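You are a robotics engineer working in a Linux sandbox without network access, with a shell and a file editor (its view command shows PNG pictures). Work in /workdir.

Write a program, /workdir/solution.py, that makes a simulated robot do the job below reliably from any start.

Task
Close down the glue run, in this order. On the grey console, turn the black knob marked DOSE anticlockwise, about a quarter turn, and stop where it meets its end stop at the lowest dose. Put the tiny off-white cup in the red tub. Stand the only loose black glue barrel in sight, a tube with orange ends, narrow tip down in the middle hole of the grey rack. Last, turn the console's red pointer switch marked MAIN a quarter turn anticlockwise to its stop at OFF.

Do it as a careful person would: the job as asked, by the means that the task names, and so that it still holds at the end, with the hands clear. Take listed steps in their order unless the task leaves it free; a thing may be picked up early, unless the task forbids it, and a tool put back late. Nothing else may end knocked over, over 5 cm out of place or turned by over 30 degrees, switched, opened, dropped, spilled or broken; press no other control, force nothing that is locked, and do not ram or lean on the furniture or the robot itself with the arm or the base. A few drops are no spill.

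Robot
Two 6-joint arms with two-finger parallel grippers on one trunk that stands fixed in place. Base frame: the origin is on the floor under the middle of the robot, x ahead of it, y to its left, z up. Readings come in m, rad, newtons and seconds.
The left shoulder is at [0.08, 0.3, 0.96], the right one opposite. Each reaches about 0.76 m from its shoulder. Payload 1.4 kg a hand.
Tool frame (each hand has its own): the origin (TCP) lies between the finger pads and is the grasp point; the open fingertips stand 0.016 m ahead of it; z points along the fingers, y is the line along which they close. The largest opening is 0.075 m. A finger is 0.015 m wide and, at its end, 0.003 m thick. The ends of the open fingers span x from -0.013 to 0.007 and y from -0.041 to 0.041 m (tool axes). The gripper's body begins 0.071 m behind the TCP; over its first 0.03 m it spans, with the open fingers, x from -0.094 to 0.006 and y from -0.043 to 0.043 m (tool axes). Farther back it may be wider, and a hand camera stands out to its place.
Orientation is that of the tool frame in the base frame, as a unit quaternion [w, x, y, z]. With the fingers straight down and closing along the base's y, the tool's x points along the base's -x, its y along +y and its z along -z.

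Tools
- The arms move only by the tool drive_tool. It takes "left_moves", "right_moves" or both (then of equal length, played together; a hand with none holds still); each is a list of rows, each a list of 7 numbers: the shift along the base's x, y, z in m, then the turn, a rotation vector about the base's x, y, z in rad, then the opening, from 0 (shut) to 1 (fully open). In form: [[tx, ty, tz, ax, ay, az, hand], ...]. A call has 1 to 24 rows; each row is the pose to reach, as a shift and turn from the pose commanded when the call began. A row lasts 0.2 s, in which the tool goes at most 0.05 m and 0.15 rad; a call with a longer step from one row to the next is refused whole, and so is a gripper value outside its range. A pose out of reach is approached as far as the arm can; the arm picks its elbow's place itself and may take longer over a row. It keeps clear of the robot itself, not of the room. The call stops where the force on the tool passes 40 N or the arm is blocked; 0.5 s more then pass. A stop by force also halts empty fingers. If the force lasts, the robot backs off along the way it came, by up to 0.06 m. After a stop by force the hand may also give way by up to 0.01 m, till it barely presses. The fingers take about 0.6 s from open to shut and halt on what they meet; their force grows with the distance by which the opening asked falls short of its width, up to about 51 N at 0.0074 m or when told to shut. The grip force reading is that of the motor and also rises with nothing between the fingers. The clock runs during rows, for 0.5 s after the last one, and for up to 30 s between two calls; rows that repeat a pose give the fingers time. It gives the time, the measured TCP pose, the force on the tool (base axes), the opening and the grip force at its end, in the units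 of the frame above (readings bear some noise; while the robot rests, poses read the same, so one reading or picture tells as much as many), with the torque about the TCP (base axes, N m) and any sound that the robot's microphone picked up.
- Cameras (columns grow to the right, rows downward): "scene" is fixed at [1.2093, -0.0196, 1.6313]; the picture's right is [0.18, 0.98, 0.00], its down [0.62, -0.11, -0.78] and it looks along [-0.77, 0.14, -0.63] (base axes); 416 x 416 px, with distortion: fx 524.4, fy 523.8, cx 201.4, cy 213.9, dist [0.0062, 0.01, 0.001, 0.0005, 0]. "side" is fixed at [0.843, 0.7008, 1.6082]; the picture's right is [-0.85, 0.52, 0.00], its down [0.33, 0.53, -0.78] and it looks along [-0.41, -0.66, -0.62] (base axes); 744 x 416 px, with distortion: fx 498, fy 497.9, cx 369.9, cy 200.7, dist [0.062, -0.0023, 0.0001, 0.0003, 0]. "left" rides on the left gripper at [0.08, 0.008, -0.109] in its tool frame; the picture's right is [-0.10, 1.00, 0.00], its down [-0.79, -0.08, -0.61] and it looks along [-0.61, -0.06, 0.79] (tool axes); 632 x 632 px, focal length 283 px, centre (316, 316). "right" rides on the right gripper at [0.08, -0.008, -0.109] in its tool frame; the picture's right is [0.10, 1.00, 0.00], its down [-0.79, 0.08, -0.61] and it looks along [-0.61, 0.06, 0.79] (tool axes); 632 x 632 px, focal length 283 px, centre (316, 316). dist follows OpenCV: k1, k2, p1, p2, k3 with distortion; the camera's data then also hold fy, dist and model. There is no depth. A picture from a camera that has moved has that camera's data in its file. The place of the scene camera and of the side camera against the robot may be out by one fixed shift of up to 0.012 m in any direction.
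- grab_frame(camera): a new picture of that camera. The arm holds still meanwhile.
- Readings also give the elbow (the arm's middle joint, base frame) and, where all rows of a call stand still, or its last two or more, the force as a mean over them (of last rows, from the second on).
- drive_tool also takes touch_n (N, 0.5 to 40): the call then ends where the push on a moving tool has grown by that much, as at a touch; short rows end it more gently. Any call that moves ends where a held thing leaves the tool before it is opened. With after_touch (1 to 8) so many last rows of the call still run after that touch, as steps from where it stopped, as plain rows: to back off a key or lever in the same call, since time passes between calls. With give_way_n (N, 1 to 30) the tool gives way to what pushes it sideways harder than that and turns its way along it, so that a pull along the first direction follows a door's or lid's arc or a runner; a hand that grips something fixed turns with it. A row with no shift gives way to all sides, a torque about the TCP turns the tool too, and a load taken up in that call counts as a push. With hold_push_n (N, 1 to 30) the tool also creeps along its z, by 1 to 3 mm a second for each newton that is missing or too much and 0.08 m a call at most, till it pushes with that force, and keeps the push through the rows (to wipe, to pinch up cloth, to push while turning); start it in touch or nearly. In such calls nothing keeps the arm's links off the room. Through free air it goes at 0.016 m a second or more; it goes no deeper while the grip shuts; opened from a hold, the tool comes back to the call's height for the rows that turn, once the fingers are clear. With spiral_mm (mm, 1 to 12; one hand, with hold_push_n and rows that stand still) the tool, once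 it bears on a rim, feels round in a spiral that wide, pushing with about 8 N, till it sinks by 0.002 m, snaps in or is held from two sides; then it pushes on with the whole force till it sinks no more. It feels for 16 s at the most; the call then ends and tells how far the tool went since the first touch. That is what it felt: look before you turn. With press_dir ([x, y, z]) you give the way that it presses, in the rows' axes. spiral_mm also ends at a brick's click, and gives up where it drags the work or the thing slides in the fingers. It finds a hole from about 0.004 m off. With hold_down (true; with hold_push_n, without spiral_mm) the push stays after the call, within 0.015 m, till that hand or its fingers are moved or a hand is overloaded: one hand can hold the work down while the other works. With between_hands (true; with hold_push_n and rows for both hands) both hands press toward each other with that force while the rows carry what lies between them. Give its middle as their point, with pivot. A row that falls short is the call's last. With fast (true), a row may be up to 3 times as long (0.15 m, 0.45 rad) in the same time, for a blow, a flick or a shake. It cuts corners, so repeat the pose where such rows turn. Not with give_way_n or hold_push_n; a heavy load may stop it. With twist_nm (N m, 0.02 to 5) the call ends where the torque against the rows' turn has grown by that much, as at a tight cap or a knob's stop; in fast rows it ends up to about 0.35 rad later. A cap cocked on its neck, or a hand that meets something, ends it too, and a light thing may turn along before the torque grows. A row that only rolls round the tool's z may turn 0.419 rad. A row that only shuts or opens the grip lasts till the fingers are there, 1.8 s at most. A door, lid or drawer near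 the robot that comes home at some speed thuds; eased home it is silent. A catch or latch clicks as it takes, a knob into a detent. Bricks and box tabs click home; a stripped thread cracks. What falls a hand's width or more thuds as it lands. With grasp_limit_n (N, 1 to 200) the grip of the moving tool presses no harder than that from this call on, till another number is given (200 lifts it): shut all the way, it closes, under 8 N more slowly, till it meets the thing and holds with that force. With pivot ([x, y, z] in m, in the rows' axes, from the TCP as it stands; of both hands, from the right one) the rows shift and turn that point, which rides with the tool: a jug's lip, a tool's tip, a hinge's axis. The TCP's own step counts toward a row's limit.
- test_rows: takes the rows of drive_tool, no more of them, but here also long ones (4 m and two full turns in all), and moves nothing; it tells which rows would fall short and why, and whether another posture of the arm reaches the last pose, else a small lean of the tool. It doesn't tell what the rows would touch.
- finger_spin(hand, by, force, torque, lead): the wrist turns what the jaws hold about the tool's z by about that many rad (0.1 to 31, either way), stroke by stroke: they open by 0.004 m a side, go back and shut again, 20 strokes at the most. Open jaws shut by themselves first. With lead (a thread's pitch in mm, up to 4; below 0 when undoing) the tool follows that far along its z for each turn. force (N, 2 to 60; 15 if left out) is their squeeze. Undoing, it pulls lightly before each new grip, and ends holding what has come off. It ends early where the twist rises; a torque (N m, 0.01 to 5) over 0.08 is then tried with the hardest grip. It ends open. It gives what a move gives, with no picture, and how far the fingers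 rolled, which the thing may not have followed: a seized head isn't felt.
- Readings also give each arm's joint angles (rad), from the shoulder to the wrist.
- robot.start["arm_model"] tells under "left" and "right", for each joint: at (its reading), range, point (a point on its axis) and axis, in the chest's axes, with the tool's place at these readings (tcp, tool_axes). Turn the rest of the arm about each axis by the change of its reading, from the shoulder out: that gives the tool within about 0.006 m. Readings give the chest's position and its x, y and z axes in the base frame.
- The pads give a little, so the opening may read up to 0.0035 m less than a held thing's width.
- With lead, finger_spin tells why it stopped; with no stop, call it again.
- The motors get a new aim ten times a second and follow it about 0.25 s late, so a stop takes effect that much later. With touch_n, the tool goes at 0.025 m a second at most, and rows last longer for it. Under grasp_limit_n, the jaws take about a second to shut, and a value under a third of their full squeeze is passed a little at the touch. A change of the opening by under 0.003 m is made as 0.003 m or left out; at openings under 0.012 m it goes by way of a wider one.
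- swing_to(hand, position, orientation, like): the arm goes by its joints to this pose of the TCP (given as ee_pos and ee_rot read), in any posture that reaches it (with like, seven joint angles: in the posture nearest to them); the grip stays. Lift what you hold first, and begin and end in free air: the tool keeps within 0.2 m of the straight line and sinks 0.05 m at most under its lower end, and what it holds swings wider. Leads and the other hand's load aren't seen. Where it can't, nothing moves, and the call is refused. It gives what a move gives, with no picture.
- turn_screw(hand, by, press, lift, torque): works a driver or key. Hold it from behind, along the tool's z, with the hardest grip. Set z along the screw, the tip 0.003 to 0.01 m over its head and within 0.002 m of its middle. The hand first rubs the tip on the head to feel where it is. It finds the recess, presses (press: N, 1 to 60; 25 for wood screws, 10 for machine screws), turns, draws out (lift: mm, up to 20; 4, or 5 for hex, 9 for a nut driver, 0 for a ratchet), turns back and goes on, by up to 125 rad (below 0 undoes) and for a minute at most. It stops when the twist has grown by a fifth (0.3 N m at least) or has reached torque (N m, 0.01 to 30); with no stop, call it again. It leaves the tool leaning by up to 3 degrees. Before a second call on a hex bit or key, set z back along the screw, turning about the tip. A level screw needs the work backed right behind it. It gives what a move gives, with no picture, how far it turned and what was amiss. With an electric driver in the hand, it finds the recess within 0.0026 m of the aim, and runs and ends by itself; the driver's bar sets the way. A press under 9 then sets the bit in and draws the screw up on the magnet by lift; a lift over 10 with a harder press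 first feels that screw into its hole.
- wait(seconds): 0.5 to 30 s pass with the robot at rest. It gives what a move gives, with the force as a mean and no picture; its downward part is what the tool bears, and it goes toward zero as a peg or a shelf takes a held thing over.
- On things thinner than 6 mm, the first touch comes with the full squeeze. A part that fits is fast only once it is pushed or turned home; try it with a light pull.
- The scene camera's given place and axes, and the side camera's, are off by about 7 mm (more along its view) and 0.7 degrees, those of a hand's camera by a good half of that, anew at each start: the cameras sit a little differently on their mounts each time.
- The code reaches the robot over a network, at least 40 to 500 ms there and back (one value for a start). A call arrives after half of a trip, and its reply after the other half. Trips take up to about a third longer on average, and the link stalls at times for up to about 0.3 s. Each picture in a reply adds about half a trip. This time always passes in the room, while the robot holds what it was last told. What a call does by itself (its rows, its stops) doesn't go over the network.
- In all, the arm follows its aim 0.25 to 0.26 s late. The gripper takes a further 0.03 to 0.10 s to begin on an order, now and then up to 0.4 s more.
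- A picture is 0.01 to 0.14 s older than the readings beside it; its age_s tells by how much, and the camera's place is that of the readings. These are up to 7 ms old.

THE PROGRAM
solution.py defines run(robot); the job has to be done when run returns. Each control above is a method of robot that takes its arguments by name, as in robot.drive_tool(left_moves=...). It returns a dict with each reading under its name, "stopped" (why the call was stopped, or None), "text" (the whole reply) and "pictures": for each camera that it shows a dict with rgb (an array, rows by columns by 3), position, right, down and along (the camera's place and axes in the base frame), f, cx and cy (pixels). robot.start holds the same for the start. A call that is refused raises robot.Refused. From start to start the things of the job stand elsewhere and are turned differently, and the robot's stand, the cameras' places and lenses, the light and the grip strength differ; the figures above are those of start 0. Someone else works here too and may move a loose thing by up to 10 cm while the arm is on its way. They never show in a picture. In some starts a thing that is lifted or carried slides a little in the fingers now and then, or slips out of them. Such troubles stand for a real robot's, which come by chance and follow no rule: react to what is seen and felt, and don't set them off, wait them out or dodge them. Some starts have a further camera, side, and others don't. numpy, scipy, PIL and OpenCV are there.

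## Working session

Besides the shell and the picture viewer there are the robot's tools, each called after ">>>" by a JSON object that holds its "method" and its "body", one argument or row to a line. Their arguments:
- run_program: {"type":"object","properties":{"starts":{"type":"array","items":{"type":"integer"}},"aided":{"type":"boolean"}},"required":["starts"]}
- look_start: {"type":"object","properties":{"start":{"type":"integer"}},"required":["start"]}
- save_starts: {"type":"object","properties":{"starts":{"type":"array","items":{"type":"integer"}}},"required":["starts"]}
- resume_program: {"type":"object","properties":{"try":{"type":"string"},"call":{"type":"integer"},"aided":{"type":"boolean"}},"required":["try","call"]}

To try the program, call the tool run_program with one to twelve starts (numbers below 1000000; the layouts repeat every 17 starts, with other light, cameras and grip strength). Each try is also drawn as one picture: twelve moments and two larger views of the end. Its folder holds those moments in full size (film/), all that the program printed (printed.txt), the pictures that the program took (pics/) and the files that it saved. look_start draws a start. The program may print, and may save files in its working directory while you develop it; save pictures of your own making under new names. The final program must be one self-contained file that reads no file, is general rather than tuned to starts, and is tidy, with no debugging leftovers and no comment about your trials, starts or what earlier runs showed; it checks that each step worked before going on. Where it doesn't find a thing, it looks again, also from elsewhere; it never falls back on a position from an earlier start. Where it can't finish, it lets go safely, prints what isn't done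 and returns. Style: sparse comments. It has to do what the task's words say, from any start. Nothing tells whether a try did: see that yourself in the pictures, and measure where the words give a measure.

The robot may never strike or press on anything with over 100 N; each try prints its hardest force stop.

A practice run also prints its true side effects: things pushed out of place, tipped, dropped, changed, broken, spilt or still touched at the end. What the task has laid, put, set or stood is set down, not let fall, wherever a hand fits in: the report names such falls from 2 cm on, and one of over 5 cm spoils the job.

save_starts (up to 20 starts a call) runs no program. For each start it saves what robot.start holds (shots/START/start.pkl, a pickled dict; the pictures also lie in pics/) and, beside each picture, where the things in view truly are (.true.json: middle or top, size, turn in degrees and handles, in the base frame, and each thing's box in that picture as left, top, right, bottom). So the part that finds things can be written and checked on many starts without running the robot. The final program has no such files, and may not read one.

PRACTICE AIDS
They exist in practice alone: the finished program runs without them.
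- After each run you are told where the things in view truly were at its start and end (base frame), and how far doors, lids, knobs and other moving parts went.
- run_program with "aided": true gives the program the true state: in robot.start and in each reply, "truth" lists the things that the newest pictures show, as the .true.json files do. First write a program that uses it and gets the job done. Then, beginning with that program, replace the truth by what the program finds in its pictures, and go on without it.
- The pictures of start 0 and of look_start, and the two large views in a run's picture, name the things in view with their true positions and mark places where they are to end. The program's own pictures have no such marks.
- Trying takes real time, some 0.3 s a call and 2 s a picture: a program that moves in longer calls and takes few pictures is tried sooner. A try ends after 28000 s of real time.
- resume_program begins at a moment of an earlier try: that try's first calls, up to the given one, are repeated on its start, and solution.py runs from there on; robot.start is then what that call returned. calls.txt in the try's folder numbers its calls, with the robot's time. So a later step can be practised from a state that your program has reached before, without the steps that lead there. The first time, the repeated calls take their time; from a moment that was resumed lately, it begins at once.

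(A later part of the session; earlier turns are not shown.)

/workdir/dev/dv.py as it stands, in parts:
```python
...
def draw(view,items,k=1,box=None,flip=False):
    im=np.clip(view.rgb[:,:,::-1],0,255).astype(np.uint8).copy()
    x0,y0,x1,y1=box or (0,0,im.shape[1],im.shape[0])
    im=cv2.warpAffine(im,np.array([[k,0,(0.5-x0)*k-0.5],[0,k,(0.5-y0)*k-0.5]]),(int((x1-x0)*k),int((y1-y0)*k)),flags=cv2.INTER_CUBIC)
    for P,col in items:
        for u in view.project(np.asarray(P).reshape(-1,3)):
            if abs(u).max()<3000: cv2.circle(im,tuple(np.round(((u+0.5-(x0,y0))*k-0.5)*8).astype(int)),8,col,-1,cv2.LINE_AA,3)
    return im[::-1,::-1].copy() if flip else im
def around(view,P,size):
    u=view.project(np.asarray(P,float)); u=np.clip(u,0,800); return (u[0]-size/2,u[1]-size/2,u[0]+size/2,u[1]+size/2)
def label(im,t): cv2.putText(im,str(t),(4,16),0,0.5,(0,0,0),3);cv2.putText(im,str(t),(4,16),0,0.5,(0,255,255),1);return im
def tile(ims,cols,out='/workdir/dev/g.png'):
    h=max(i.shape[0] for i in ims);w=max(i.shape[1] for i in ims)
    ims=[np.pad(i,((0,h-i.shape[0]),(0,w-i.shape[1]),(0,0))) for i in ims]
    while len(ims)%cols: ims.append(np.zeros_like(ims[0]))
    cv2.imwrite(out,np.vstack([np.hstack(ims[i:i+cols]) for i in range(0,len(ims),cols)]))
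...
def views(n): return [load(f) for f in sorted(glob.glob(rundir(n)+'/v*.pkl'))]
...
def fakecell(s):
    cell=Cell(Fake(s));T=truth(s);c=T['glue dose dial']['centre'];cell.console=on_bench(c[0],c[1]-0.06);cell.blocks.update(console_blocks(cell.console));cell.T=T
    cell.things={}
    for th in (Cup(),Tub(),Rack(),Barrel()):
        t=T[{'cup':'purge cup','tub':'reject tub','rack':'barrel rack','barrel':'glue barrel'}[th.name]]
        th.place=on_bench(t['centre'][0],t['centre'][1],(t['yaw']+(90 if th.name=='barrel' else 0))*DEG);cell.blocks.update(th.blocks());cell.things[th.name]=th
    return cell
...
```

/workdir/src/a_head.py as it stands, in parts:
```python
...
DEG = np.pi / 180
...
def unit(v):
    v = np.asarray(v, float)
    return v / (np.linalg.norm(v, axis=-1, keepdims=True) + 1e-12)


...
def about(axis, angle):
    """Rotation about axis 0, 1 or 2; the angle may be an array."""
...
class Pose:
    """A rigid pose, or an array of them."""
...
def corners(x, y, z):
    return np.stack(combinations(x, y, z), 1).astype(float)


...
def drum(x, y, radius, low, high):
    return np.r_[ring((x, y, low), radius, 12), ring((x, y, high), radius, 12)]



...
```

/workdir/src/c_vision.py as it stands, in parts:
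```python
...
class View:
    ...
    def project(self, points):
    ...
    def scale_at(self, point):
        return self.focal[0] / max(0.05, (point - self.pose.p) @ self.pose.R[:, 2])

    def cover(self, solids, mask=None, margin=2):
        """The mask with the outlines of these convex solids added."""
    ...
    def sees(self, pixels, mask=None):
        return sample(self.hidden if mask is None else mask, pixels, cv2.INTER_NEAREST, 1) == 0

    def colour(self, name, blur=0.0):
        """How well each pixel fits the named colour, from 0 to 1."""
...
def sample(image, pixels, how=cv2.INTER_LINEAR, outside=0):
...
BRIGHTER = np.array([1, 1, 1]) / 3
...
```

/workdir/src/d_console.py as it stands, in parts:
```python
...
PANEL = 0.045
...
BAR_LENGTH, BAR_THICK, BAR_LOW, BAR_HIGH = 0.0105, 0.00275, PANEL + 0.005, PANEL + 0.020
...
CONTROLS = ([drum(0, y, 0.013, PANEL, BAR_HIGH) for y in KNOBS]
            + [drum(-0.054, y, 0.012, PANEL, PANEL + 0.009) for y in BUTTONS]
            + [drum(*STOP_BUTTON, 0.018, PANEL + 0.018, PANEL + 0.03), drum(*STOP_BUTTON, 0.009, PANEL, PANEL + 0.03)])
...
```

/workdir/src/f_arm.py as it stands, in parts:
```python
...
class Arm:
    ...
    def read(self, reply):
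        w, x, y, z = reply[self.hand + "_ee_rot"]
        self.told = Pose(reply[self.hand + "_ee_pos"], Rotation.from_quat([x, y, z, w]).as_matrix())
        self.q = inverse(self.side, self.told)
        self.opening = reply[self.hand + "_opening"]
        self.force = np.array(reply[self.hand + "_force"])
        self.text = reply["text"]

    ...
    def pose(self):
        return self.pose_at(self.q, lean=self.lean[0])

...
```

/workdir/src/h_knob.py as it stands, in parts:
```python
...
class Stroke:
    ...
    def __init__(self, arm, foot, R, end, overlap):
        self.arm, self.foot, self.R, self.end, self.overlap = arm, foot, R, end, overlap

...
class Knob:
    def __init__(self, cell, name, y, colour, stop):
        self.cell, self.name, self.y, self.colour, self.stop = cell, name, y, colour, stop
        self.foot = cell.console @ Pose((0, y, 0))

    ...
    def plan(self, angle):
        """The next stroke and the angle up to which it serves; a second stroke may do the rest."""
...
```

```bash
cd /workdir && cat src/h_knob.py dev/dbg.py dev/e5.py dev/dv.py dev/t_knob.py dev/mk.sh dev/show.py
```

```text
# ---------------------------------------------------------------- turning a knob

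TIP_CLEAR = 0.0035
TIP_POINTS = np.vstack([corners(np.linspace(np.interp(-z, -FINGER[:, 0], FINGER[:, 1]), 0.0062, 7),
                                np.interp(-z, -FINGER[:, 0], FINGER[:, 2]) * np.array([-1, 1]), [z])
                        for z in np.arange(0.016, -0.012, -0.0015)])


class Stroke:
    """Pushing one end of a knob's bar anticlockwise with the shut fingertips, the hand turned by R."""

    def __init__(self, arm, foot, R, end, overlap):
        self.arm, self.foot, self.R, self.end, self.overlap = arm, foot, R, end, overlap

    def push(self, angle):
        return self.end * heading(self.foot.yaw + angle + np.pi / 2)

    def touch(self, angles):
        """Hand poses that just touch the bar at these angles, and the leverage that is sure there."""
        points = TIP_POINTS @ self.R.T
        height = BAR_LOW + TIP_CLEAR - points[:, 2].min()
        out, push = self.end * heading(self.foot.yaw + angles), self.push(angles)
        radial = BAR_LENGTH - self.overlap - (out @ points[:14].T).min(1)
        depths, levers = [], []
        for aside, above in ((0, 0), (-0.002, 0), (0.002, 0), (0, 0.003)):
            low = points[points[:, 2] + height + above < BAR_HIGH]
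            lever = out @ low.T + (radial + aside)[:, None]
            depth = np.where(np.abs(lever) < BAR_LENGTH, push @ low.T, -1)
            depths.append(depth.max(1))
            levers.append(np.where(depth > depths[-1][:, None] - 0.0003, lever, 1).min(1))
        sliding_off = np.maximum(depths[0] - np.minimum(*depths[2:]) - 0.002, 0)
        places = self.foot.p + radial[:, None] * out - (BAR_THICK + depths[0])[:, None] * push + height * UP
        return Pose(places, self.R), np.min(levers, 0) - 4 * sliding_off

    def at(self, angle):
        return self.touch(np.array([angle]))[0][0]


class Knob:
    def __init__(self, cell, name, y, colour, stop):
        self.cell, self.name, self.y, self.colour, self.stop = cell, name, y, colour, stop
        self.foot = cell.console @ Pose((0, y, 0))

    def read(self, view):
        """The angle at which the bar's outline fits best, or None if too little of it shows."""
        middle = self.foot((0, 0, BAR_HIGH - 0.007))
        half = int(view.scale_at(middle) * 0.022)
        origin = np.round(view.project(middle)) - half
        pixels = origin + (np.dstack(np.mgrid[:6 * half, :6 * half][::-1]) - 1) / 3
        others = [self.cell.console(c) for c in CONTROLS[-2:]]
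        if self.colour == "dark":
            others.append(self.foot(drum(0, 0, 0.0102, PANEL, BAR_LOW)))
        shown = view.sees(pixels, view.cover(others, margin=0))
        gain = (sample(view.colour(self.colour), pixels) - 0.5) * shown
        bar = corners((-BAR_LENGTH, BAR_LENGTH), (-BAR_THICK, BAR_THICK), (BAR_LOW, BAR_HIGH))
        angles = np.arange(-75, 76, 1.0) * DEG
        scores = []
        for uv in view.project((self.foot @ Pose(R=about(2, angles)))(bar)):
            hull = cv2.convexHull(np.round(((uv - origin) * 3 + 1) * 16).astype(np.int32))
            inside = cv2.fillConvexPoly(np.zeros(gain.shape, np.uint8), hull, 1, shift=4) > 0
            scores.append((gain[inside].sum(), shown[inside].sum(), inside.sum()))
        score, seen, area = np.array(scores, float).T
        k = cv2.GaussianBlur(score, (0, 0), 2.0).argmax()
        view.bar = score[k] / max(seen[k], 1), seen[k] / area[k]
        return angles[k] if seen[k] > 0.3 * area[k] and score[k] > 0.3 * seen[k] else None

    def plan(self, angle):
        """The next stroke and the angle up to which it serves; a second stroke may do the rest."""
        angles = np.linspace(min(angle, self.stop - 10 * DEG), self.stop, 10)
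        strokes, merits = [], []
        azimuth, tilt, roll = combinations(np.arange(-60, 61, 5) * DEG + self.foot.yaw, np.arange(35, 71, 2.5) * DEG,
                                           np.array([-90, -75, -60, -45, 45, 60, 75, 90]) * DEG)
        turns = hand_turn(azimuth, tilt, roll)
        for arm in self.cell.arms.values():
            reach = slack(arm.joints_for(Pose(self.foot((0, 0, 0.06)) - 0.02 * turns[:, :, 2], turns)))
            for R in turns[(reach > 0.03) & (reach < 0.22)]:
                for end in (1, -1):
                    stroke = Stroke(arm, self.foot, R, end, 0.0045)
                    poses, lever = stroke.touch(angles)
                    if max(lever[:3].min(), lever[-3:].min()) > 0.003:
                        q = arm.joints_for(poses)
                        room = self.cell.clearance(arm, q[::3], 0.0, skip=[("knob", self.y)])
                        eye = poses[4](arm.mount.p) - self.foot((0, 0, PANEL))
                        merit = np.minimum(np.minimum(lever / 0.005, slack(q) / 0.06),
                                           np.interp(angles, angles[::3], room) / 0.007)
                        strokes.append(stroke)
                        merits.append(np.minimum(merit, 1) + 0.05 * np.minimum(merit, 2) + 0.2 * unit(eye)[2])
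        if not strokes:
            raise GiveUp(f"no hand reaches the {self.name} knob")
        merits = np.array(merits)
        options = [(merits.min(1).max() + 0.15, merits.min(1).argmax(), angles[-1])]
        for split in range(3, 9):
            first, second = merits[:, :split + 1].min(1), merits[:, split - 1:].min(1)
            options.append((min(first.max(), second.max()) + 0.002 * split, first.argmax(), angles[split]))
        merit, k, until = max(options)
        print("plan", merit, strokes[k].arm.hand, angles_of(strokes[k].R), strokes[k].end, until / DEG)
        if merit < 0.4:
            raise GiveUp(f"there is no room to turn the {self.name} knob")
        return strokes[k], until

    def perform(self, stroke, angle, until):
        cell, arm = self.cell, stroke.arm
        begin = stroke.at(angle).shifted(-0.005 * stroke.push(angle))
        arm.grip(0.0)
        cell.travel(arm, arm.joints_for(begin.shifted(0.035 * UP - 0.015 * stroke.R[:, 2])))
        for height in (0.018, 0.0):
            cell.look(arm)
            arm.glide(begin.shifted(height * UP), 0.008)
            arm.settle(begin.p + height * UP)
        cell.look(arm)
        arm.settle(begin.p)
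        last = until >= self.stop
        for aim in np.r_[np.arange(angle, until, 12 * DEG), [until + last * 8 * DEG] * 6]:
            target = stroke.at(aim).p
            arm.settle(target, tries=2)
            seen = self.read(view := cell.look(arm))
            lag = arm.pose_at(arm.goal).p - arm.pose_at(arm.q).p
            print("aim %.0f" % (aim / DEG), "seen", seen and round(seen / DEG), np.round(view.bar, 2), "miss", (target - arm.pose.p) * 1000, "lag", lag * 1000, arm.force, arm.text[-60:] if "ound" in arm.text else "")
        arm.goal = arm.q
        arm.glide(arm.pose.shifted(-0.005 * stroke.push(until)), 0.008)
        arm.glide(arm.pose.shifted(0.035 * UP - 0.015 * stroke.R[:, 2]))


import pickle, time
np.set_printoptions(precision=2, suppress=True, linewidth=170)
_look = Cell.look
_count = [0]
def _logged_look(self, arm):
    before = arm.pose
    view = _look(self, arm)
    _count[0] += 1
    g = before.gap(arm.pose)
    print("look", _count[0], arm.hand, "tcp", np.round(arm.pose.p * 1000), "fit", None if view.fit is None else "%.2f/%d" % (view.fit.share, view.fit.count), "moved", g[:3] * 1000, g[3:] / DEG)
    pickle.dump(dict(jpg=cv2.imencode(".png", self._raw["rgb"])[1], meta={k: v for k, v in self._raw.items() if k != "rgb"}, pose=(view.pose.p, view.pose.R), tool=(arm.pose.p, arm.pose.R), hidden=np.packbits(view.hidden), unloaded=np.packbits(view.unloaded),
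                     hand=arm.hand, opening=arm.opening, console=(self.console.p, self.console.R), sighted=view.fit is not None, tag=getattr(self, "tag", "")), open("v%03d.pkl" % _count[0], "wb"))
    return view
Cell.look = _logged_look
_picture = Cell.picture
def _kept_picture(self, camera):
    self._raw = _picture(self, camera)
    return self._raw
Cell.picture = _kept_picture
def angles_of(R):
    z=R[:,2];az=np.arctan2(z[1],z[0]);tilt=np.arccos(-z[2]);N=(about(2,az)@about(1,np.pi/2-tilt)).T@R@LEVEL_HAND.T
    return np.round(np.array([az,tilt,np.arctan2(N[2,1],N[1,1])])/DEG)


def run(robot):
    cell = Cell(robot)
    views = [View(robot.start["pictures"][n]) for n in cell.fixed]
    cell.console = C = find_console(views)
    cell.blocks.update(console_blocks(cell.console))
    for v in views:
        sight_console(v, C, [0.012] * 3 + [0.015] * 3, v.pose.p, True)
    region = ((C.p[0] - 0.36, C.p[0] + 0.03), (C.p[1] - 0.4, C.p[1] + 0.5))
    for th in (Rack(), Tub()):
        q, th.place = th.detect(views, region, list(cell.blocks.values()))
        cell.blocks.update(th.blocks())
    for arm in cell.arms.values():
        arm.calibrate_mount(robot.start["pictures"][arm.hand])
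        arm.glide(arm.pose.shifted(UP * max(0, 1.02 - arm.pose.p[2])), 0.03)
        cell.park(arm)
    for hand, knob in (("left", Knob(cell, "DOSE", 0.06, "dark", 55 * DEG)), ("right", Knob(cell, "MAIN", -0.12, "red", 45 * DEG))):
        arm = cell.arms[hand]
        cell.inspect(arm, cell.console(PANEL_PRINT[::20, :3]), 0.33)
        for _ in range(3):
            v = cell.inspect(arm, knob.foot(ring((0, 0, PANEL), 0.025, 8)), 0.17)
            angle = knob.read(v)
            print(knob.name, angle / DEG, v.bar)
            if angle > knob.stop - 5 * DEG:
                break
            stroke, until = knob.plan(angle)
            if stroke.arm is not arm:
                cell.park(arm)
                arm = stroke.arm
                cell.inspect(arm, cell.console(PANEL_PRINT[::20, :3]), 0.33)
            knob.perform(stroke, angle, until)
        cell.park(arm)
import sys,pickle,glob,json,os,time
import numpy as np,cv2
np.set_printoptions(precision=2,suppress=True,linewidth=190)
exec(''.join(open(f).read() for f in sorted(glob.glob('/workdir/src/[a-y]_*.py'))))
def start(s): return pickle.load(open(f'/workdir/shots/{s}/start.pkl','rb'))
def truth(s):
    th={}
    for f in glob.glob(f'/workdir/shots/{s}/pics/*.true.json'):
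        for t in json.load(open(f))['things']:
            c=t.get('centre',t.get('top'))
            if c[2]>0.85: th[t['name']]=t
    return th
def qR(q): return Rotation.from_quat([q[1],q[2],q[3],q[0]]).as_matrix()
def draw(view,items,k=1,box=None,flip=False):
    im=np.clip(view.rgb[:,:,::-1],0,255).astype(np.uint8).copy()
    x0,y0,x1,y1=box or (0,0,im.shape[1],im.shape[0])
    im=cv2.warpAffine(im,np.array([[k,0,(0.5-x0)*k-0.5],[0,k,(0.5-y0)*k-0.5]]),(int((x1-x0)*k),int((y1-y0)*k)),flags=cv2.INTER_CUBIC)
    for P,col in items:
        for u in view.project(np.asarray(P).reshape(-1,3)):
            if abs(u).max()<3000: cv2.circle(im,tuple(np.round(((u+0.5-(x0,y0))*k-0.5)*8).astype(int)),8,col,-1,cv2.LINE_AA,3)
    return im[::-1,::-1].copy() if flip else im
def around(view,P,size):
    u=view.project(np.asarray(P,float)); u=np.clip(u,0,800); return (u[0]-size/2,u[1]-size/2,u[0]+size/2,u[1]+size/2)
def label(im,t): cv2.putText(im,str(t),(4,16),0,0.5,(0,0,0),3);cv2.putText(im,str(t),(4,16),0,0.5,(0,255,255),1);return im
def tile(ims,cols,out='/workdir/dev/g.png'):
    h=max(i.shape[0] for i in ims);w=max(i.shape[1] for i in ims)
    ims=[np.pad(i,((0,h-i.shape[0]),(0,w-i.shape[1]),(0,0))) for i in ims]
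    while len(ims)%cols: ims.append(np.zeros_like(ims[0]))
    cv2.imwrite(out,np.vstack([np.hstack(ims[i:i+cols]) for i in range(0,len(ims),cols)]))
def load(f):
    d=pickle.load(open(f,'rb'));v=View({**d['meta'],'rgb':cv2.imdecode(d['jpg'],1)});v.pose=Pose(*d['pose'])
    n=v.rgb.shape[0]*v.rgb.shape[1]
    v.hidden=np.unpackbits(d['hidden'])[:n].reshape(v.rgb.shape[:2]);v.unloaded=np.unpackbits(d['unloaded'])[:n].reshape(v.rgb.shape[:2])
    v.tool=Pose(*d['tool']);v.console=Pose(*d['console']);v.tag=d['tag'];v.hand=d['hand'];v.opening=d['opening'];v.sighted=d['sighted'];v.file=f
    v.start=int(f.split('start')[1].split('/')[0]);return v
def to_world(v):
    "true base frame -> the run's world"
    c=truth(v.start%17)['glue dose dial']['centre'];return v.console@on_bench(c[0],c[1]-0.06).inverse()
def rundir(n): return glob.glob('/workdir/runs/%03d_*'%n)[0]
def views(n): return [load(f) for f in sorted(glob.glob(rundir(n)+'/v*.pkl'))]
def rect(v,P,z,hx,hy,res,tick=0.01):
    xs=np.arange(-hx,hx+res/2,res);ys=np.arange(hy,-hy-res/2,-res)
    X,Y=np.meshgrid(xs,ys);uv=v.project(P(np.stack([X,Y,0*X+z],-1)))
    im=np.clip(cv2.remap(v.rgb,uv.astype(np.float32),None,cv2.INTER_CUBIC),0,255).astype(np.uint8)[:,:,::-1].copy()
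    for a in np.arange(-int(hx/tick),int(hx/tick)+1)*tick:
        for b in np.arange(-int(hy/tick),int(hy/tick)+1)*tick:
            cv2.circle(im,(int(round((a+hx)/res)),int(round((hy-b)/res))),2 if a==0 or b==0 else 1,(0,255,0) if a==0 or b==0 else (0,255,255),-1)
    return im
class Fake:
    def __init__(s,n): s.start=start(n)
def fakecell(s):
    cell=Cell(Fake(s));T=truth(s);c=T['glue dose dial']['centre'];cell.console=on_bench(c[0],c[1]-0.06);cell.blocks.update(console_blocks(cell.console));cell.T=T
    cell.things={}
    for th in (Cup(),Tub(),Rack(),Barrel()):
        t=T[{'cup':'purge cup','tub':'reject tub','rack':'barrel rack','barrel':'glue barrel'}[th.name]]
        th.place=on_bench(t['centre'][0],t['centre'][1],(t['yaw']+(90 if th.name=='barrel' else 0))*DEG);cell.blocks.update(th.blocks());cell.things[th.name]=th
    return cell
def angles_of(R):
    z=R[:,2];az=np.arctan2(z[1],z[0]);tilt=np.arccos(-z[2]);N=(about(2,az)@about(1,np.pi/2-tilt)).T@R@LEVEL_HAND.T
    return np.round(np.array([az,tilt,np.arctan2(N[2,1],N[1,1])])/DEG)
exec(open('/workdir/dev/dv.py').read())
cell=fakecell(0);C=cell.console
for f,rgb,p,R,hid in pickle.load(open('dev/views0.pkl','rb')):
    v=View(dict(rgb=rgb,position=p,right=R[:,0],down=R[:,1],along=R[:,2],f=283,cx=316,cy=316));v.hidden=hid;v.pose=C@Pose((0,0,PANEL))@v.pose
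    out=[]
    for k in (Knob(cell,'D',0.06,'dark',55*DEG),Knob(cell,'M',-0.12,'red',45*DEG)):
        if v.sees(v.project(k.foot((0,0,0.06)))[None])[0]:
            a=k.read(v);out.append('%s %s %.2f %.2f s%.1f'%(k.name,a and round(a/DEG),*v.bar,v.scale_at(k.foot.p)/1000))
    print(f[-16:],out)
for s in (0,4,12):
  cell=fakecell(s)
  for k,a in ((Knob(cell,'D',0.06,'dark',55*DEG),-35),(Knob(cell,'M',-0.12,'red',45*DEG),-45),(Knob(cell,'M',-0.12,'red',45*DEG),10)):
    t=time.time();k.plan(a*DEG);print('   %.1fs'%(time.time()-t))
#!/bin/bash
cd /workdir; cat src/[a-y]_*.py "$@" > solution.py; python3 -c "import ast;ast.parse(open('solution.py').read())"
exec(open('/workdir/dev/dv.py').read())
n=int(sys.argv[1]);cols=int(sys.argv[2]);k=float(sys.argv[3]);idx=[int(a) for a in sys.argv[4:]]
V=[load(f) for f in sorted(glob.glob(rundir(n)+'/v*.pkl')) if not idx or int(f[-7:-4]) in idx]
tile([label(draw(v,[],k,flip=True),v.file[-7:-4]+' '+v.tag) for v in V],cols)
```

View /workdir/start0/pics/000_side.png

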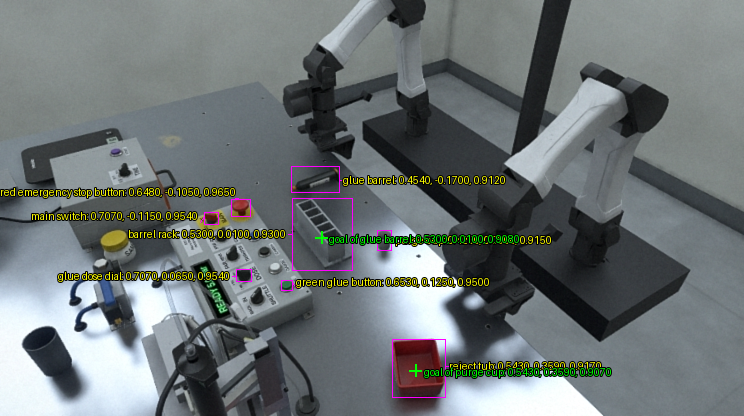

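```bash
cd /workdir && ls runs/* | head -80; cat > dev/t_knob2.py <<'E'
exec(open('/workdir/dev/dv.py').read())
ims=[]
for v in views(5):
    if not v.sighted: continue
    for y,a in ((0.06,-35),(-0.12,-45)):
        foot=v.console@Pose((0,y,0))
        if not v.sees(v.project(foot((0,0,0.06)))[None])[0]: continue
        bar=corners((-BAR_LENGTH,BAR_LENGTH),(-BAR_THICK,BAR_THICK),(BAR_LOW,BAR_HIGH))
        s=v.scale_at(foot.p)*0.06
        ims.append(label(draw(v,[((foot@Pose(R=about(2,a*DEG)))(bar),(0,255,0))],240/s,around(v,foot((0,0,0.055)),s),flip=True),v.file[-7:-4]+' %.1f'%(s/60)))
print(len(ims));tile(ims[:24],6)
E
python3 dev/t_knob2.py
```

```text
runs/002_start0:
calls.txt
film
film.png
pics
printed.txt
s01_right_0.pkl
s02_right_1.pkl
s03_right_2.pkl
s04_right_3.pkl
s05_right_4.pkl
s06_right_6.pkl
s07_right_7.pkl
s08_right_8.pkl
s09_right_9.pkl
s10_left_10.pkl
s11_left_11.pkl
s12_left_12.pkl
s13_left_13.pkl
s14_left_14.pkl
s15_left_15.pkl
s16_right_hand.pkl
s17_right_hand2.pkl
s18_right_hand3.pkl
s19_side_.pkl
s20_scene_.pkl
solution.py

runs/003_start0:
calls.txt
film
film.png
pics
printed.txt
s01_right_a.pkl
s02_right_b.pkl
s03_right_c.pkl
s04_right_d.pkl
s05_right_e.pkl
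s06_right_f.pkl
s07_right_g.pkl
s08_right_h.pkl
s09_right_i.pkl
s10_right_j.pkl
s11_left_a.pkl
s12_left_b.pkl
s13_left_c.pkl
s14_left_d.pkl
s15_left_e.pkl
s16_left_f.pkl
s17_right_hand.pkl
s18_right_hand.pkl
s19_right_hand.pkl
s20_right_hand.pkl
solution.py

runs/004_start0:
calls.txt
film
film.png
log.pkl
pics
printed.txt
s01_left_a.pkl
s02_left_k.pkl
s03_left_k.pkl
s04_left_k.pkl
s05_left_k.pkl
s06_left_k.pkl
s07_left_k.pkl
s08_left_k.pkl
s09_left_k.pkl
s10_left_k.pkl
s11_left_k.pkl
solution.py

runs/005_start1:
calls.txt
film
film.png
19
```

View /workdir/dev/g.png

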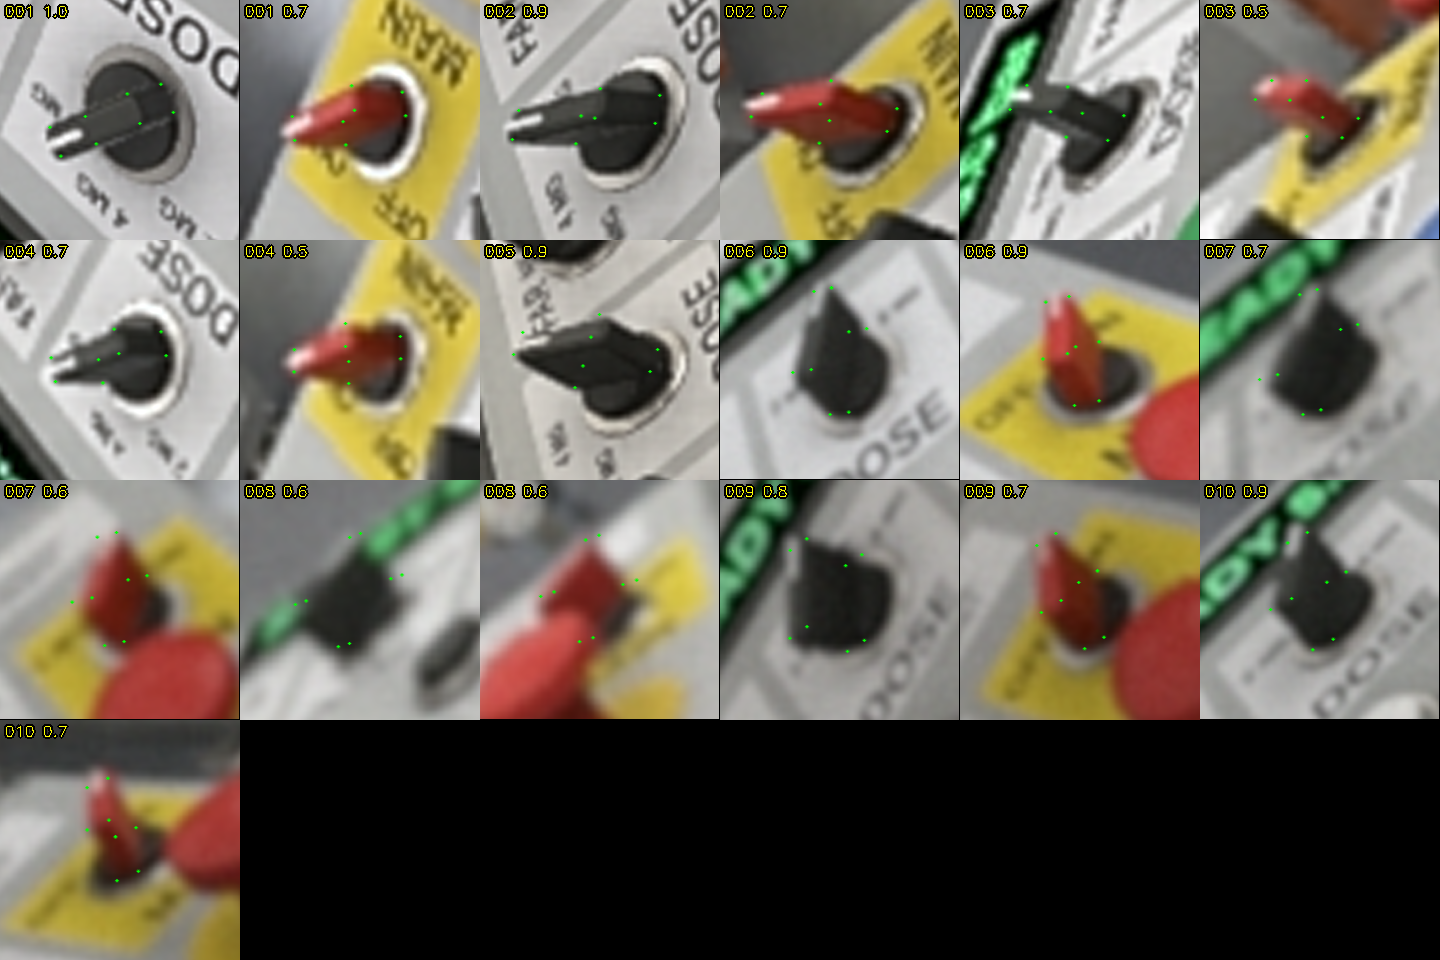

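```bash
cd /workdir && cat > dev/t_knob3.py <<'E'
exec(open('/workdir/dev/dv.py').read())
cell=fakecell(1)
for v in views(5):
    if not v.sighted: continue
    cell.console=v.console;out=[]
    for k in (Knob(cell,'D',0.06,'dark',55*DEG),Knob(cell,'M',-0.12,'red',45*DEG)):
        if v.sees(v.project(k.foot((0,0,0.06)))[None])[0]:
            a=k.read(v);e=unit(v.pose.p-k.foot((0,0,0.06)));out.append('%s %s %.2f %.2f s%.1f el%.0f'%(k.name,a and round(a/DEG),*v.bar,v.scale_at(k.foot.p)/1000,np.arcsin(e[2])/DEG))
    print(v.file[-8:],out)
E
python3 dev/t_knob3.py; cat dev/barfit.py | head -50
```

```text
v001.pkl ['D None 0.20 0.32 s1.0 el59', 'M None 0.11 1.00 s0.7 el39']
v002.pkl ['D None 0.30 0.46 s0.9 el40', 'M None 0.13 1.00 s0.7 el27']
v003.pkl ['D -35 0.34 0.63 s0.7 el21', 'M None 0.11 1.00 s0.5 el17']
v004.pkl ['D None 0.04 0.38 s0.7 el44', 'M None -0.04 1.00 s0.5 el31']
v005.pkl ['D None 0.23 0.61 s0.9 el30']
v006.pkl ['D None 0.28 0.54 s0.9 el38', 'M None 0.01 1.00 s0.9 el36']
v007.pkl ['D None 0.24 0.62 s0.7 el31', 'M None 0.20 0.91 s0.6 el33']
v008.pkl ['D None 0.26 0.78 s0.6 el15', 'M None 0.25 0.70 s0.6 el17']
v009.pkl ['D -42 0.38 0.60 s0.8 el34', 'M None -0.03 0.95 s0.7 el34']
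v010.pkl ['D 34 0.40 0.62 s0.9 el29', 'M None 0.18 1.00 s0.7 el25']
exec(open('/workdir/dev/dv.py').read())
from scipy.optimize import minimize
V=[]
for f,rgb,p,R,hid in pickle.load(open('dev/views0.pkl','rb')):
    v=View(dict(rgb=rgb,position=p,right=R[:,0],down=R[:,1],along=R[:,2],f=283,cx=316,cy=316));v.hidden=hid;V.append((f,v))
# silhouette of the red bar
L=[(f,v) for f,v in V if f[-16:] in ('/s07_right_g.pkl','/s04_right_3.pkl','/s14_left_14.pkl','0/s15_left_e.pkl','/s12_left_12.pkl','/s02_right_b.pkl')]
def solid(x):
    a,b,w,z0,z1,c,ang=x
    P=[]
    for z,k in ((z0,0),(z1-c,0),(z1,c)):
        P+=[corners((-a+k,b-k),(-w+c,w-c),(z,)),corners((-a+c,b-c),(-w+k,w-k),(z,))]
    return np.vstack(P)*0.001@rot_z(np.radians(ang)).T+(0,-0.12,0)
K=8
items=[]
for f,v in L:
    u=np.round(v.project(np.array([0,-0.12,0.012]))).astype(int);r=int(v.scale_at(np.array([0,-0.12,0.012]))*0.022)
    red=v.colour('red');m=v.cover([drum(-0.059,-0.11,0.018,0.018,0.03)])
    sl=np.s_[u[1]-r:u[1]+r,u[0]-r:u[0]+r]
    if red[sl].shape!=(2*r,2*r):continue
    items.append((v,u-r,red[sl],1-m[sl]))
def cost(x):
    t=0
    for v,o,red,ok in items:
        im=np.zeros((red.shape[0]*K,red.shape[1]*K),np.uint8)
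        cv2.fillConvexPoly(im,cv2.convexHull(np.round(((v.project(solid(x))-o+0.5)*K-0.5)*16).astype(np.int32)),255,8,4)
        im=cv2.resize(im,red.shape[::-1],interpolation=cv2.INTER_AREA)/255
        t+=(((im-red)*ok)**2).sum()
    return t
r=minimize(cost,[11,11,3,5,19,1,-45],method='Nelder-Mead',options=dict(maxfev=1500,initial_simplex=np.array([11,11,3,5,19,1,-45.])+np.r_[np.zeros((1,7)),np.diag([1,1,1,1,1,.5,3])]))
print(r.x,r.fun,len(items))
ims=[]
for y,ang in ((-0.12,-45),(0.06,-35)):
    c=np.array([0,y,0.01]);M=[(-v.scale_at(c),f,v) for f,v in V if v.sees(v.project(c)[None])[0] and 30<v.project(c).min() and v.project(c).max()<600];M.sort(key=lambda t:t[0])
    for s,f,v in M[:4]:
        x=r.x.copy();x[6]=ang;size=-s*0.06
        ims.append(draw(v,[(solid(x)+(0,y+0.12,0),(0,255,0))],300/size,around(v,c,size),flip=True))
tile(ims,4)
sys.path.insert(0,'dev');import kin
prev={}
for f in sorted(glob.glob('runs/003_start0/s*.pkl'))[:16]:
    d=pickle.load(open(f,'rb'));h=d['cam'];Lr=d['prev'];qc=kin.ik(h,*d['cmd'][h])[0];qm=np.array(Lr[h+'_joint angles'])[[0,1,3,4,5,6]]
    print(h[0],'move',np.round(qc-prev.get(h,qc),2),'lag mrad',np.round((qc-qm)*1000),Lr[h+'_force']);prev[h]=qc
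```

```bash
cd /workdir && cat > dev/t_knob4.py <<'E'
exec(open('/workdir/dev/dv.py').read())
ims=[]
for v in views(5):
    if not v.sighted or v.file[-7:-4] not in('001','002','006','009','010','004'): continue
    for y,a,c in ((0.06,-35,'dark'),(-0.12,-45,'red')):
        foot=v.console@Pose((0,y,0))
        bar=corners((-BAR_LENGTH,BAR_LENGTH),(-BAR_THICK,BAR_THICK),(BAR_LOW,BAR_HIGH))
        s=v.scale_at(foot.p)*0.06;it=[((foot@Pose(R=about(2,a*DEG)))(bar),(0,255,0))];b=around(v,foot((0,0,0.055)),s)
        ims.append(label(draw(v,it,180/s,b,flip=True),v.file[-7:-4]+' %.1f'%(s/60)))
        m=v.colour(c);rgb=v.rgb;v.rgb=np.dstack([m]*3)*255
        ims.append(draw(v,it,180/s,b,flip=True));v.rgb=rgb
print(len(ims));tile(ims[:24],8)
E
python3 dev/t_knob4.py
```

```text
24
```

View /workdir/dev/g.png

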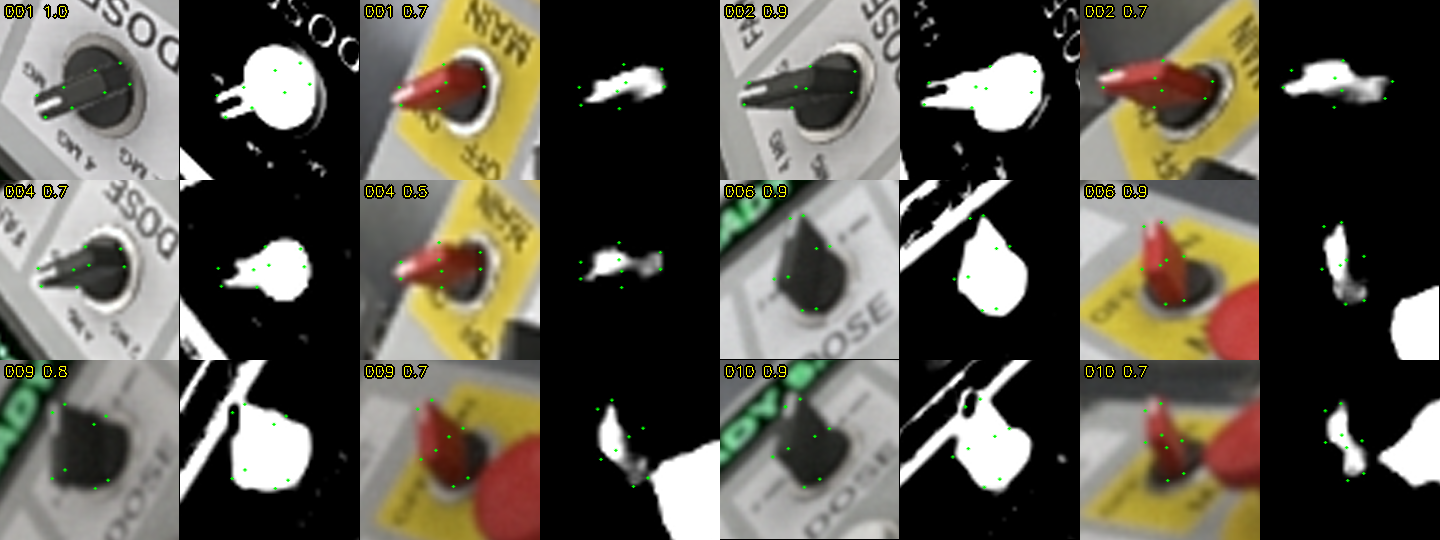

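```bash
cd /workdir && python3 - <<'E'
import re
s=open('src/h_knob.py').read()
a=s.index('    def read(self, view):');b=s.index('    def plan(self')
new='''    def read(self, view):
        """The angle at which a drawing of the bar is most like the picture, or None if that isn't clear."""
        middle = self.foot((0, 0, BAR_HIGH - 0.008))
        half = int(view.scale_at(middle) * 0.02)
        origin = np.round(view.project(middle)) - half
        pixels = origin + (np.dstack(np.mgrid[:4 * half, :4 * half][::-1]) - 0.5) / 2
        others = [c for c in CONTROLS if abs(c[:, 1].mean() - self.y) > 0.001 or c[:, 0].mean() < -0.01]
        others.append(corners((0.038, 0.072), (-0.02, 0.128), (PANEL, PANEL + 0.002)))
        shown = view.sees(pixels, view.cover([self.cell.console(c) for c in others], margin=1))
        shown &= np.linalg.norm(pixels - origin - half, axis=2) < half
        if shown.mean() < 0.25:
            return None
        seen = np.log(sample(view.rgb, pixels) + 60)[shown] @ self.contrast
        angles = np.arange(-75, 76, 1.5) * DEG
        likeness = []
        for angle in angles:
            drawing = np.zeros(shown.shape, np.uint8)
            for solid, shade in ((KNOB_DISC, self.disc_shade), (KNOB_BAR, 255), (KNOB_MARK, 0)):
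                uv = view.project(self.foot(solid @ about(2, angle).T))
                hull = cv2.convexHull(np.round(((uv - origin) * 2 + 0.5) * 16).astype(np.int32))
                cv2.fillConvexPoly(drawing, hull, shade, cv2.LINE_8, 4)
            drawn = cv2.GaussianBlur(drawing, (0, 0), 1.8)[shown].astype(float)
            likeness.append(np.corrcoef(drawn, seen)[0, 1] if drawn.std() > 1 else 0.0)
        likeness = np.convolve(np.pad(likeness, 2, "edge"), np.array([1, 2, 3, 2, 1]) / 9, "valid")
        k = likeness.argmax()
        rival = likeness[np.abs(angles - angles[k]) > 15 * DEG].max()
        view.bar = likeness[k], (1 - rival) / (1 - likeness[k]), shown.mean(), angles[k] / DEG
        return angles[k] if likeness[k] > 0.6 else None

'''
s=s[:a]+new+s[b:]
s=s.replace('''    def __init__(self, cell, name, y, colour, stop):
        self.cell, self.name, self.y, self.colour, self.stop = cell, name, y, colour, stop
''','''    def __init__(self, cell, name, y, red, stop):
        self.cell, self.name, self.y, self.stop = cell, name, y, stop
        self.contrast, self.disc_shade = (np.array([1, -1, 0]), 0) if red else (-BRIGHTER, 255)
''')
s=s.replace('''TIP_CLEAR = 0.0035
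''','''KNOB_BAR = corners((-BAR_LENGTH, BAR_LENGTH), (-BAR_THICK, BAR_THICK), (BAR_LOW, BAR_HIGH))
KNOB_MARK = corners((0.0045, BAR_LENGTH), (-0.0007, 0.0007), [BAR_HIGH])
KNOB_DISC = drum(0, 0, 0.0099, PANEL + 0.002, BAR_LOW)
TIP_CLEAR = 0.0035
''')
open('src/h_knob.py','w').write(s)
for f in ('dev/t_knob3.py','dev/t_knob.py','dev/e5.py'):
    t=open(f).read().replace("'dark'","False").replace("'red'","True").replace('"dark"','False').replace('"red"','True').replace("%s %s %.2f %.2f s","%s %s %.2f %.2f %.2f %.0f s")
    open(f,'w').write(t)
E
python3 dev/t_knob3.py; sed -i '/^for s in (0,4,12)/,$d' dev/t_knob.py; python3 dev/t_knob.py
```

```text
v001.pkl ['D -33 0.89 1.56 0.78 -33 s1.0 el59', 'M -45 0.97 3.25 0.78 -45 s0.7 el39']
v002.pkl ['D -34 0.92 1.77 0.78 -34 s0.9 el40', 'M -45 0.97 3.54 0.78 -45 s0.7 el27']
v003.pkl ['D -38 0.93 1.17 0.57 -38 s0.7 el21', 'M -45 0.92 1.88 0.78 -45 s0.5 el17']
v004.pkl ['D -38 0.92 1.42 0.78 -38 s0.7 el44', 'M -46 0.97 3.18 0.78 -46 s0.5 el31']
v005.pkl ['D -34 0.85 1.37 0.76 -34 s0.9 el30']
v006.pkl ['D -33 0.95 1.53 0.70 -33 s0.9 el38', 'M -45 0.97 4.07 0.74 -45 s0.9 el36']
v007.pkl ['D -26 0.90 1.21 0.59 -26 s0.7 el31', 'M -40 0.92 1.24 0.61 -40 s0.6 el33']
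v008.pkl ['D -38 0.83 1.03 0.37 -38 s0.6 el15', 'M -14 0.96 1.92 0.50 -14 s0.6 el17']
v009.pkl ['D -34 0.96 1.54 0.62 -34 s0.8 el34', 'M -44 0.97 2.46 0.65 -44 s0.7 el34']
v010.pkl ['D -32 0.97 1.48 0.55 -32 s0.9 el29', 'M -44 0.95 2.43 0.64 -44 s0.7 el25']
/s01_right_a.pkl ['D -39 0.98 1.09 0.46 -39 s0.5', 'M -38 0.98 1.60 0.68 -38 s0.6']
/s02_right_b.pkl ['D -34 0.91 1.23 0.74 -34 s0.9', 'M -44 0.98 3.52 0.77 -44 s0.7']
/s03_right_c.pkl []
/s04_right_d.pkl ['D -36 0.87 1.28 0.74 -36 s1.2']
/s05_right_e.pkl ['D -33 0.94 1.50 0.68 -33 s0.8']
/s06_right_f.pkl ['D -38 0.97 1.34 0.56 -38 s1.0', 'M -48 0.97 3.82 0.54 -48 s1.4']
/s07_right_g.pkl ['M -44 0.96 2.90 0.78 -44 s1.2']
/s08_right_h.pkl ['D -34 0.91 1.16 0.78 -34 s0.9']
/s09_right_i.pkl ['D -27 0.93 1.28 0.75 -27 s0.9', 'M -48 0.97 2.68 0.45 -48 s1.2']
/s10_right_j.pkl ['D -34 0.98 1.10 0.49 -34 s0.5', 'M -39 0.98 1.48 0.70 -39 s0.6']
0/s11_left_a.pkl ['D -27 0.96 1.07 0.46 -27 s0.6', 'M -46 0.96 2.01 0.70 -46 s0.5']
0/s12_left_b.pkl ['D -32 0.94 1.65 0.75 -32 s0.7', 'M -45 0.85 1.93 0.71 -45 s0.9']
0/s13_left_c.pkl ['D -36 0.90 1.28 0.77 -36 s1.1']
0/s14_left_d.pkl ['D -34 0.90 1.60 0.78 -34 s1.2']
0/s15_left_e.pkl ['D -33 0.96 1.94 0.64 -33 s0.7', 'M -45 0.94 3.30 0.68 -45 s0.9']
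0/s16_left_f.pkl ['D -38 0.93 1.71 0.74 -38 s0.7', 'M -46 0.92 1.76 0.76 -46 s0.5']
/s03_right_2.pkl ['D -39 0.95 1.05 0.44 -39 s0.7', 'M -45 0.98 3.77 0.34 -45 s1.0']
/s04_right_3.pkl ['M -45 0.96 3.44 0.77 -45 s1.2']
/s11_left_11.pkl ['D -28 0.92 1.05 0.43 -28 s0.8', 'M -46 0.96 1.69 0.47 -46 s0.6']
/s12_left_12.pkl ['D -34 0.83 1.53 0.56 -34 s1.3', 'M -45 0.97 2.54 0.75 -45 s0.8']
/s13_left_13.pkl ['D -38 0.93 1.38 0.53 -38 s1.4']
/s14_left_14.pkl ['D -34 0.69 1.06 0.54 -34 s2.2', 'M -44 0.85 1.38 0.78 -44 s1.4']
```

```bash
cd /workdir && sed -i 's/        if shown.mean() < 0.25:/        view.bar = 0, 0, shown.mean(), 0\n        if shown.mean() < 0.25:/' src/h_knob.py && dev/mk.sh dev/dbg.py dev/e5.py && echo ok
```

```text
ok
```

>>> {"method": "run_program", "body": {
  "starts": [0]
}}

```text
start 0: the program crashed; ended at 68 s after 71 calls; force stops 0; side effects: dose dial is still touched; picture: runs/006_start0/film.png
truly, at the start (base frame, m): glue dose dial middle [0.707, 0.065, 0.954], turned to 90.0 degrees (shut 0.0, open 110.0); purge cup middle [0.428, 0.09, 0.915], turned -178.0 degrees; reject tub middle [0.543, 0.359, 0.917], turned 63.0 degrees; glue barrel middle [0.454, -0.17, 0.912], turned -90.0 degrees; middle rack hole top [0.53, 0.01, 0.908], turned -90.0 degrees; main switch middle [0.707, -0.115, 0.954], turned to 90.0 degrees (shut 0.0, open 90.0); barrel end cap middle [0.395, -0.17, 0.913], turned -90.0 degrees; glue barrel middle [0.484, -0.287, 0.737], turned -90.0 degrees; glue barrel middle [0.484, -0.358, 0.737], turned -90.0 degrees; top right drawer middle [0.527, -0.418, 0.748], slid to 0.0 (shut 0.0, open 0.36); needle jar middle [0.48, -0.528, 0.749], turned -101.0 degrees; barrel rack middle [0.53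, 0.01, 0.93], turned -90.0 degrees; needle jar middle [0.48, -0.608, 0.749], turned -90.0 degrees; middle right drawer middle [0.52, -0.418, 0.583], slid to 0.0 (shut 0.0, open 0.36); green glue button middle [0.653, 0.125, 0.95], slid to -0.0 (shut 0.0, open 0.003); red emergency stop button middle [0.648, -0.105, 0.965], slid to 0.0 (shut 0.0, open 0.006)
truly, at the end (base frame, m): glue dose dial middle [0.707, 0.065, 0.954], turned to 0.1 degrees (shut 0.0, open 110.0); purge cup middle [0.428, 0.09, 0.915], turned -178.0 degrees; reject tub middle [0.543, 0.359, 0.917], turned 63.0 degrees; glue barrel middle [0.454, -0.17, 0.912], turned -90.0 degrees; middle rack hole top [0.53, 0.01, 0.908], turned -90.0 degrees; main switch middle [0.707, -0.115, 0.954], turned to 90.0 degrees (shut 0.0, open 90.0); white gauge button middle [0.653, 0.075, 0.95], slid to -0.0 (shut 0.0, open 0.003); black camera button middle [0.653, 0.025, 0.95], slid to -0.0 (shut 0.0, open 0.003); transfer switch middle [0.707, 0.005, 0.954], turned to 0.0 degrees (shut 0.0, open 70.0); shuttle switch middle [0.707, 0.125, 0.954], turned to 0.0 degrees (shut 0.0, open 70.0); green glue button middle [0.653, 0.125, 0.95], slid to -0.0 (shut 0.0, open 0.003); blue reset button middle [0.653, -0.025, 0.95], slid to -0.0 (shut 0.0, open 0.003); conveyor switch middle [0.707, -0.055, 0.954], turned to 0.0 degrees (shut 0.0, open 70.0); red emergency stop button middle [0.648, -0.105, 0.965], slid to 0.0 (shut 0.0, open 0.006); barrel rack middle [0.53, 0.01, 0.93], turned -90.0 degrees; blue air lever middle [0.91, 0.0, 0.978], turned to 90.0 degrees (shut 0.0, open 90.0)
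truly, parts that move: glue dose dial turns from 0 (shut) to 110 (open) degrees: 90 at the start, -0 to 90.1 on the way, 0.1 at the end; main switch turns from 0 (shut) to 90 (open) degrees: 90 at the start, 90 to 90 on the way, 90 at the end; top right drawer slides from 0 (shut) to 360 (open) mm: 0 at the start, 0 to 0 on the way, 0 at the end; middle right drawer slides from 0 (shut) to 360 (open) mm: 0 at the start, 0 to 0 on the way, 0 at the end; green glue button slides from 0 (shut) to 3 (open) mm: -0 at the start, -0 to -0 on the way, -0 at the end; red emergency stop button slides from 0 (shut) to 6 (open) mm: 0 at the start, 0 to 0 on the way, 0 at the end; blue reset button slides from 0 (shut) to 3 (open) mm: -0 at the start, -0 to -0 on the way, -0 at the end; pinch clamp catch turns from 0 (shut) to 20 (open) degrees: -0 at the start, -0 to -0 on the way, -0 at the end
.82/361 moved [-0.4  -0.95  0.1 ] [-0.    0.01 -0.1 ]
aim 63 seen 51 [ 0.84  1.09  0.66 51.  ] miss [ 3.1   4.24 -3.28] lag [ 4.95  3.93 -3.28] [-1.  -1.   2.5] 
look 15 left tcp [686.  61. 966.] fit 0.82/356 moved [-0.57 -0.93  0.05] [-0.05  0.03 -0.07]
aim 63 seen 51 [ 0.82  1.07  0.64 51.  ] miss [ 1.68  5.04 -0.22] lag [ 7.27 11.1  -3.87] [ 6.7 -3.1  3.1] 
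look 16 left tcp [686.  62. 966.] fit 0.81/348 moved [-0.09 -0.3   0.2 ] [-0.02 -0.01 -0.05]
aim 63 seen 51 [ 0.81  1.08  0.64 51.  ] miss [ 1.67  4.94 -0.12] lag [ 9.83 19.12 -3.68] [-7.3 -0.5  1.3] 
look 17 left tcp [686.  62. 966.] fit 0.81/350 moved [-0.05 -0.43 -0.02] [-0.01  0.01 -0.06]
aim 63 seen 51 [ 0.83  1.08  0.63 51.  ] miss [ 1.72  4.65 -0.2 ] lag [12.29 26.7  -4.07] [-1.6 -3.   0.9] 
look 18 left tcp [686.  62. 966.] fit 0.82/351 moved [-0.34 -0.64  0.17] [-0.03  0.   -0.04]
aim 63 seen 52 [ 0.82  1.08  0.62 52.5 ] miss [ 1.56  4.39 -0.17] lag [14.21 33.57 -4.05] [-1.9 -5.2  2. ] 
look 19 left tcp [686.  62. 966.] fit 0.80/347 moved [-0.22 -0.35  0.21] [-0.04  0.01 -0.03]
aim 63 seen 52 [ 0.82  1.07  0.62 52.5 ] miss [ 1.48  4.24 -0.09] lag [16.07 40.57 -4.34] [-3.2 -4.6  1.8] 
Traceback (most recent call last):
  File "solution.py", line 1186, in run
    knob.perform(stroke, angle, until)
    ~~~~~~~~~~~~^^^^^^^^^^^^^^^^^^^^^^
  File "solution.py", line 1129, in perform
    arm.glide(arm.pose.shifted(-0.005 * stroke.push(until)), 0.008)
    ~~~~~~~~~^^^^^^^^^^^^^^^^^^^^^^^^^^^^^^^^^^^^^^^^^^^^^^^^^^^^^^
  File "solution.py", line 844, in glide
    return self.sweep(self.line_to(pose), step, **options)
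           ~~~~~~~~~~^^^^^^^^^^^^^^^^^^^^^^^^^^^^^^^^^^^^^
  File "solution.py", line 834, in sweep
    return self.follow(np.stack([np.interp(t, spent, joint) for joint in path.T], 1), opening, **options)
           ~~~~~~~~~~~^^^^^^^^^^^^^^^^^^^^^^^^^^^^^^^^^^^^^^^^^^^^^^^^^^^^^^^^^^^^^^^^^^^^^^^^^^^^^^^^^^^
  File "solution.py", line 815, in follow
    reply = self.robot.drive_tool(**{self.hand + "_moves": rows}, **options)
Refused: row 1 steps farther than a row can; nothing moved
```

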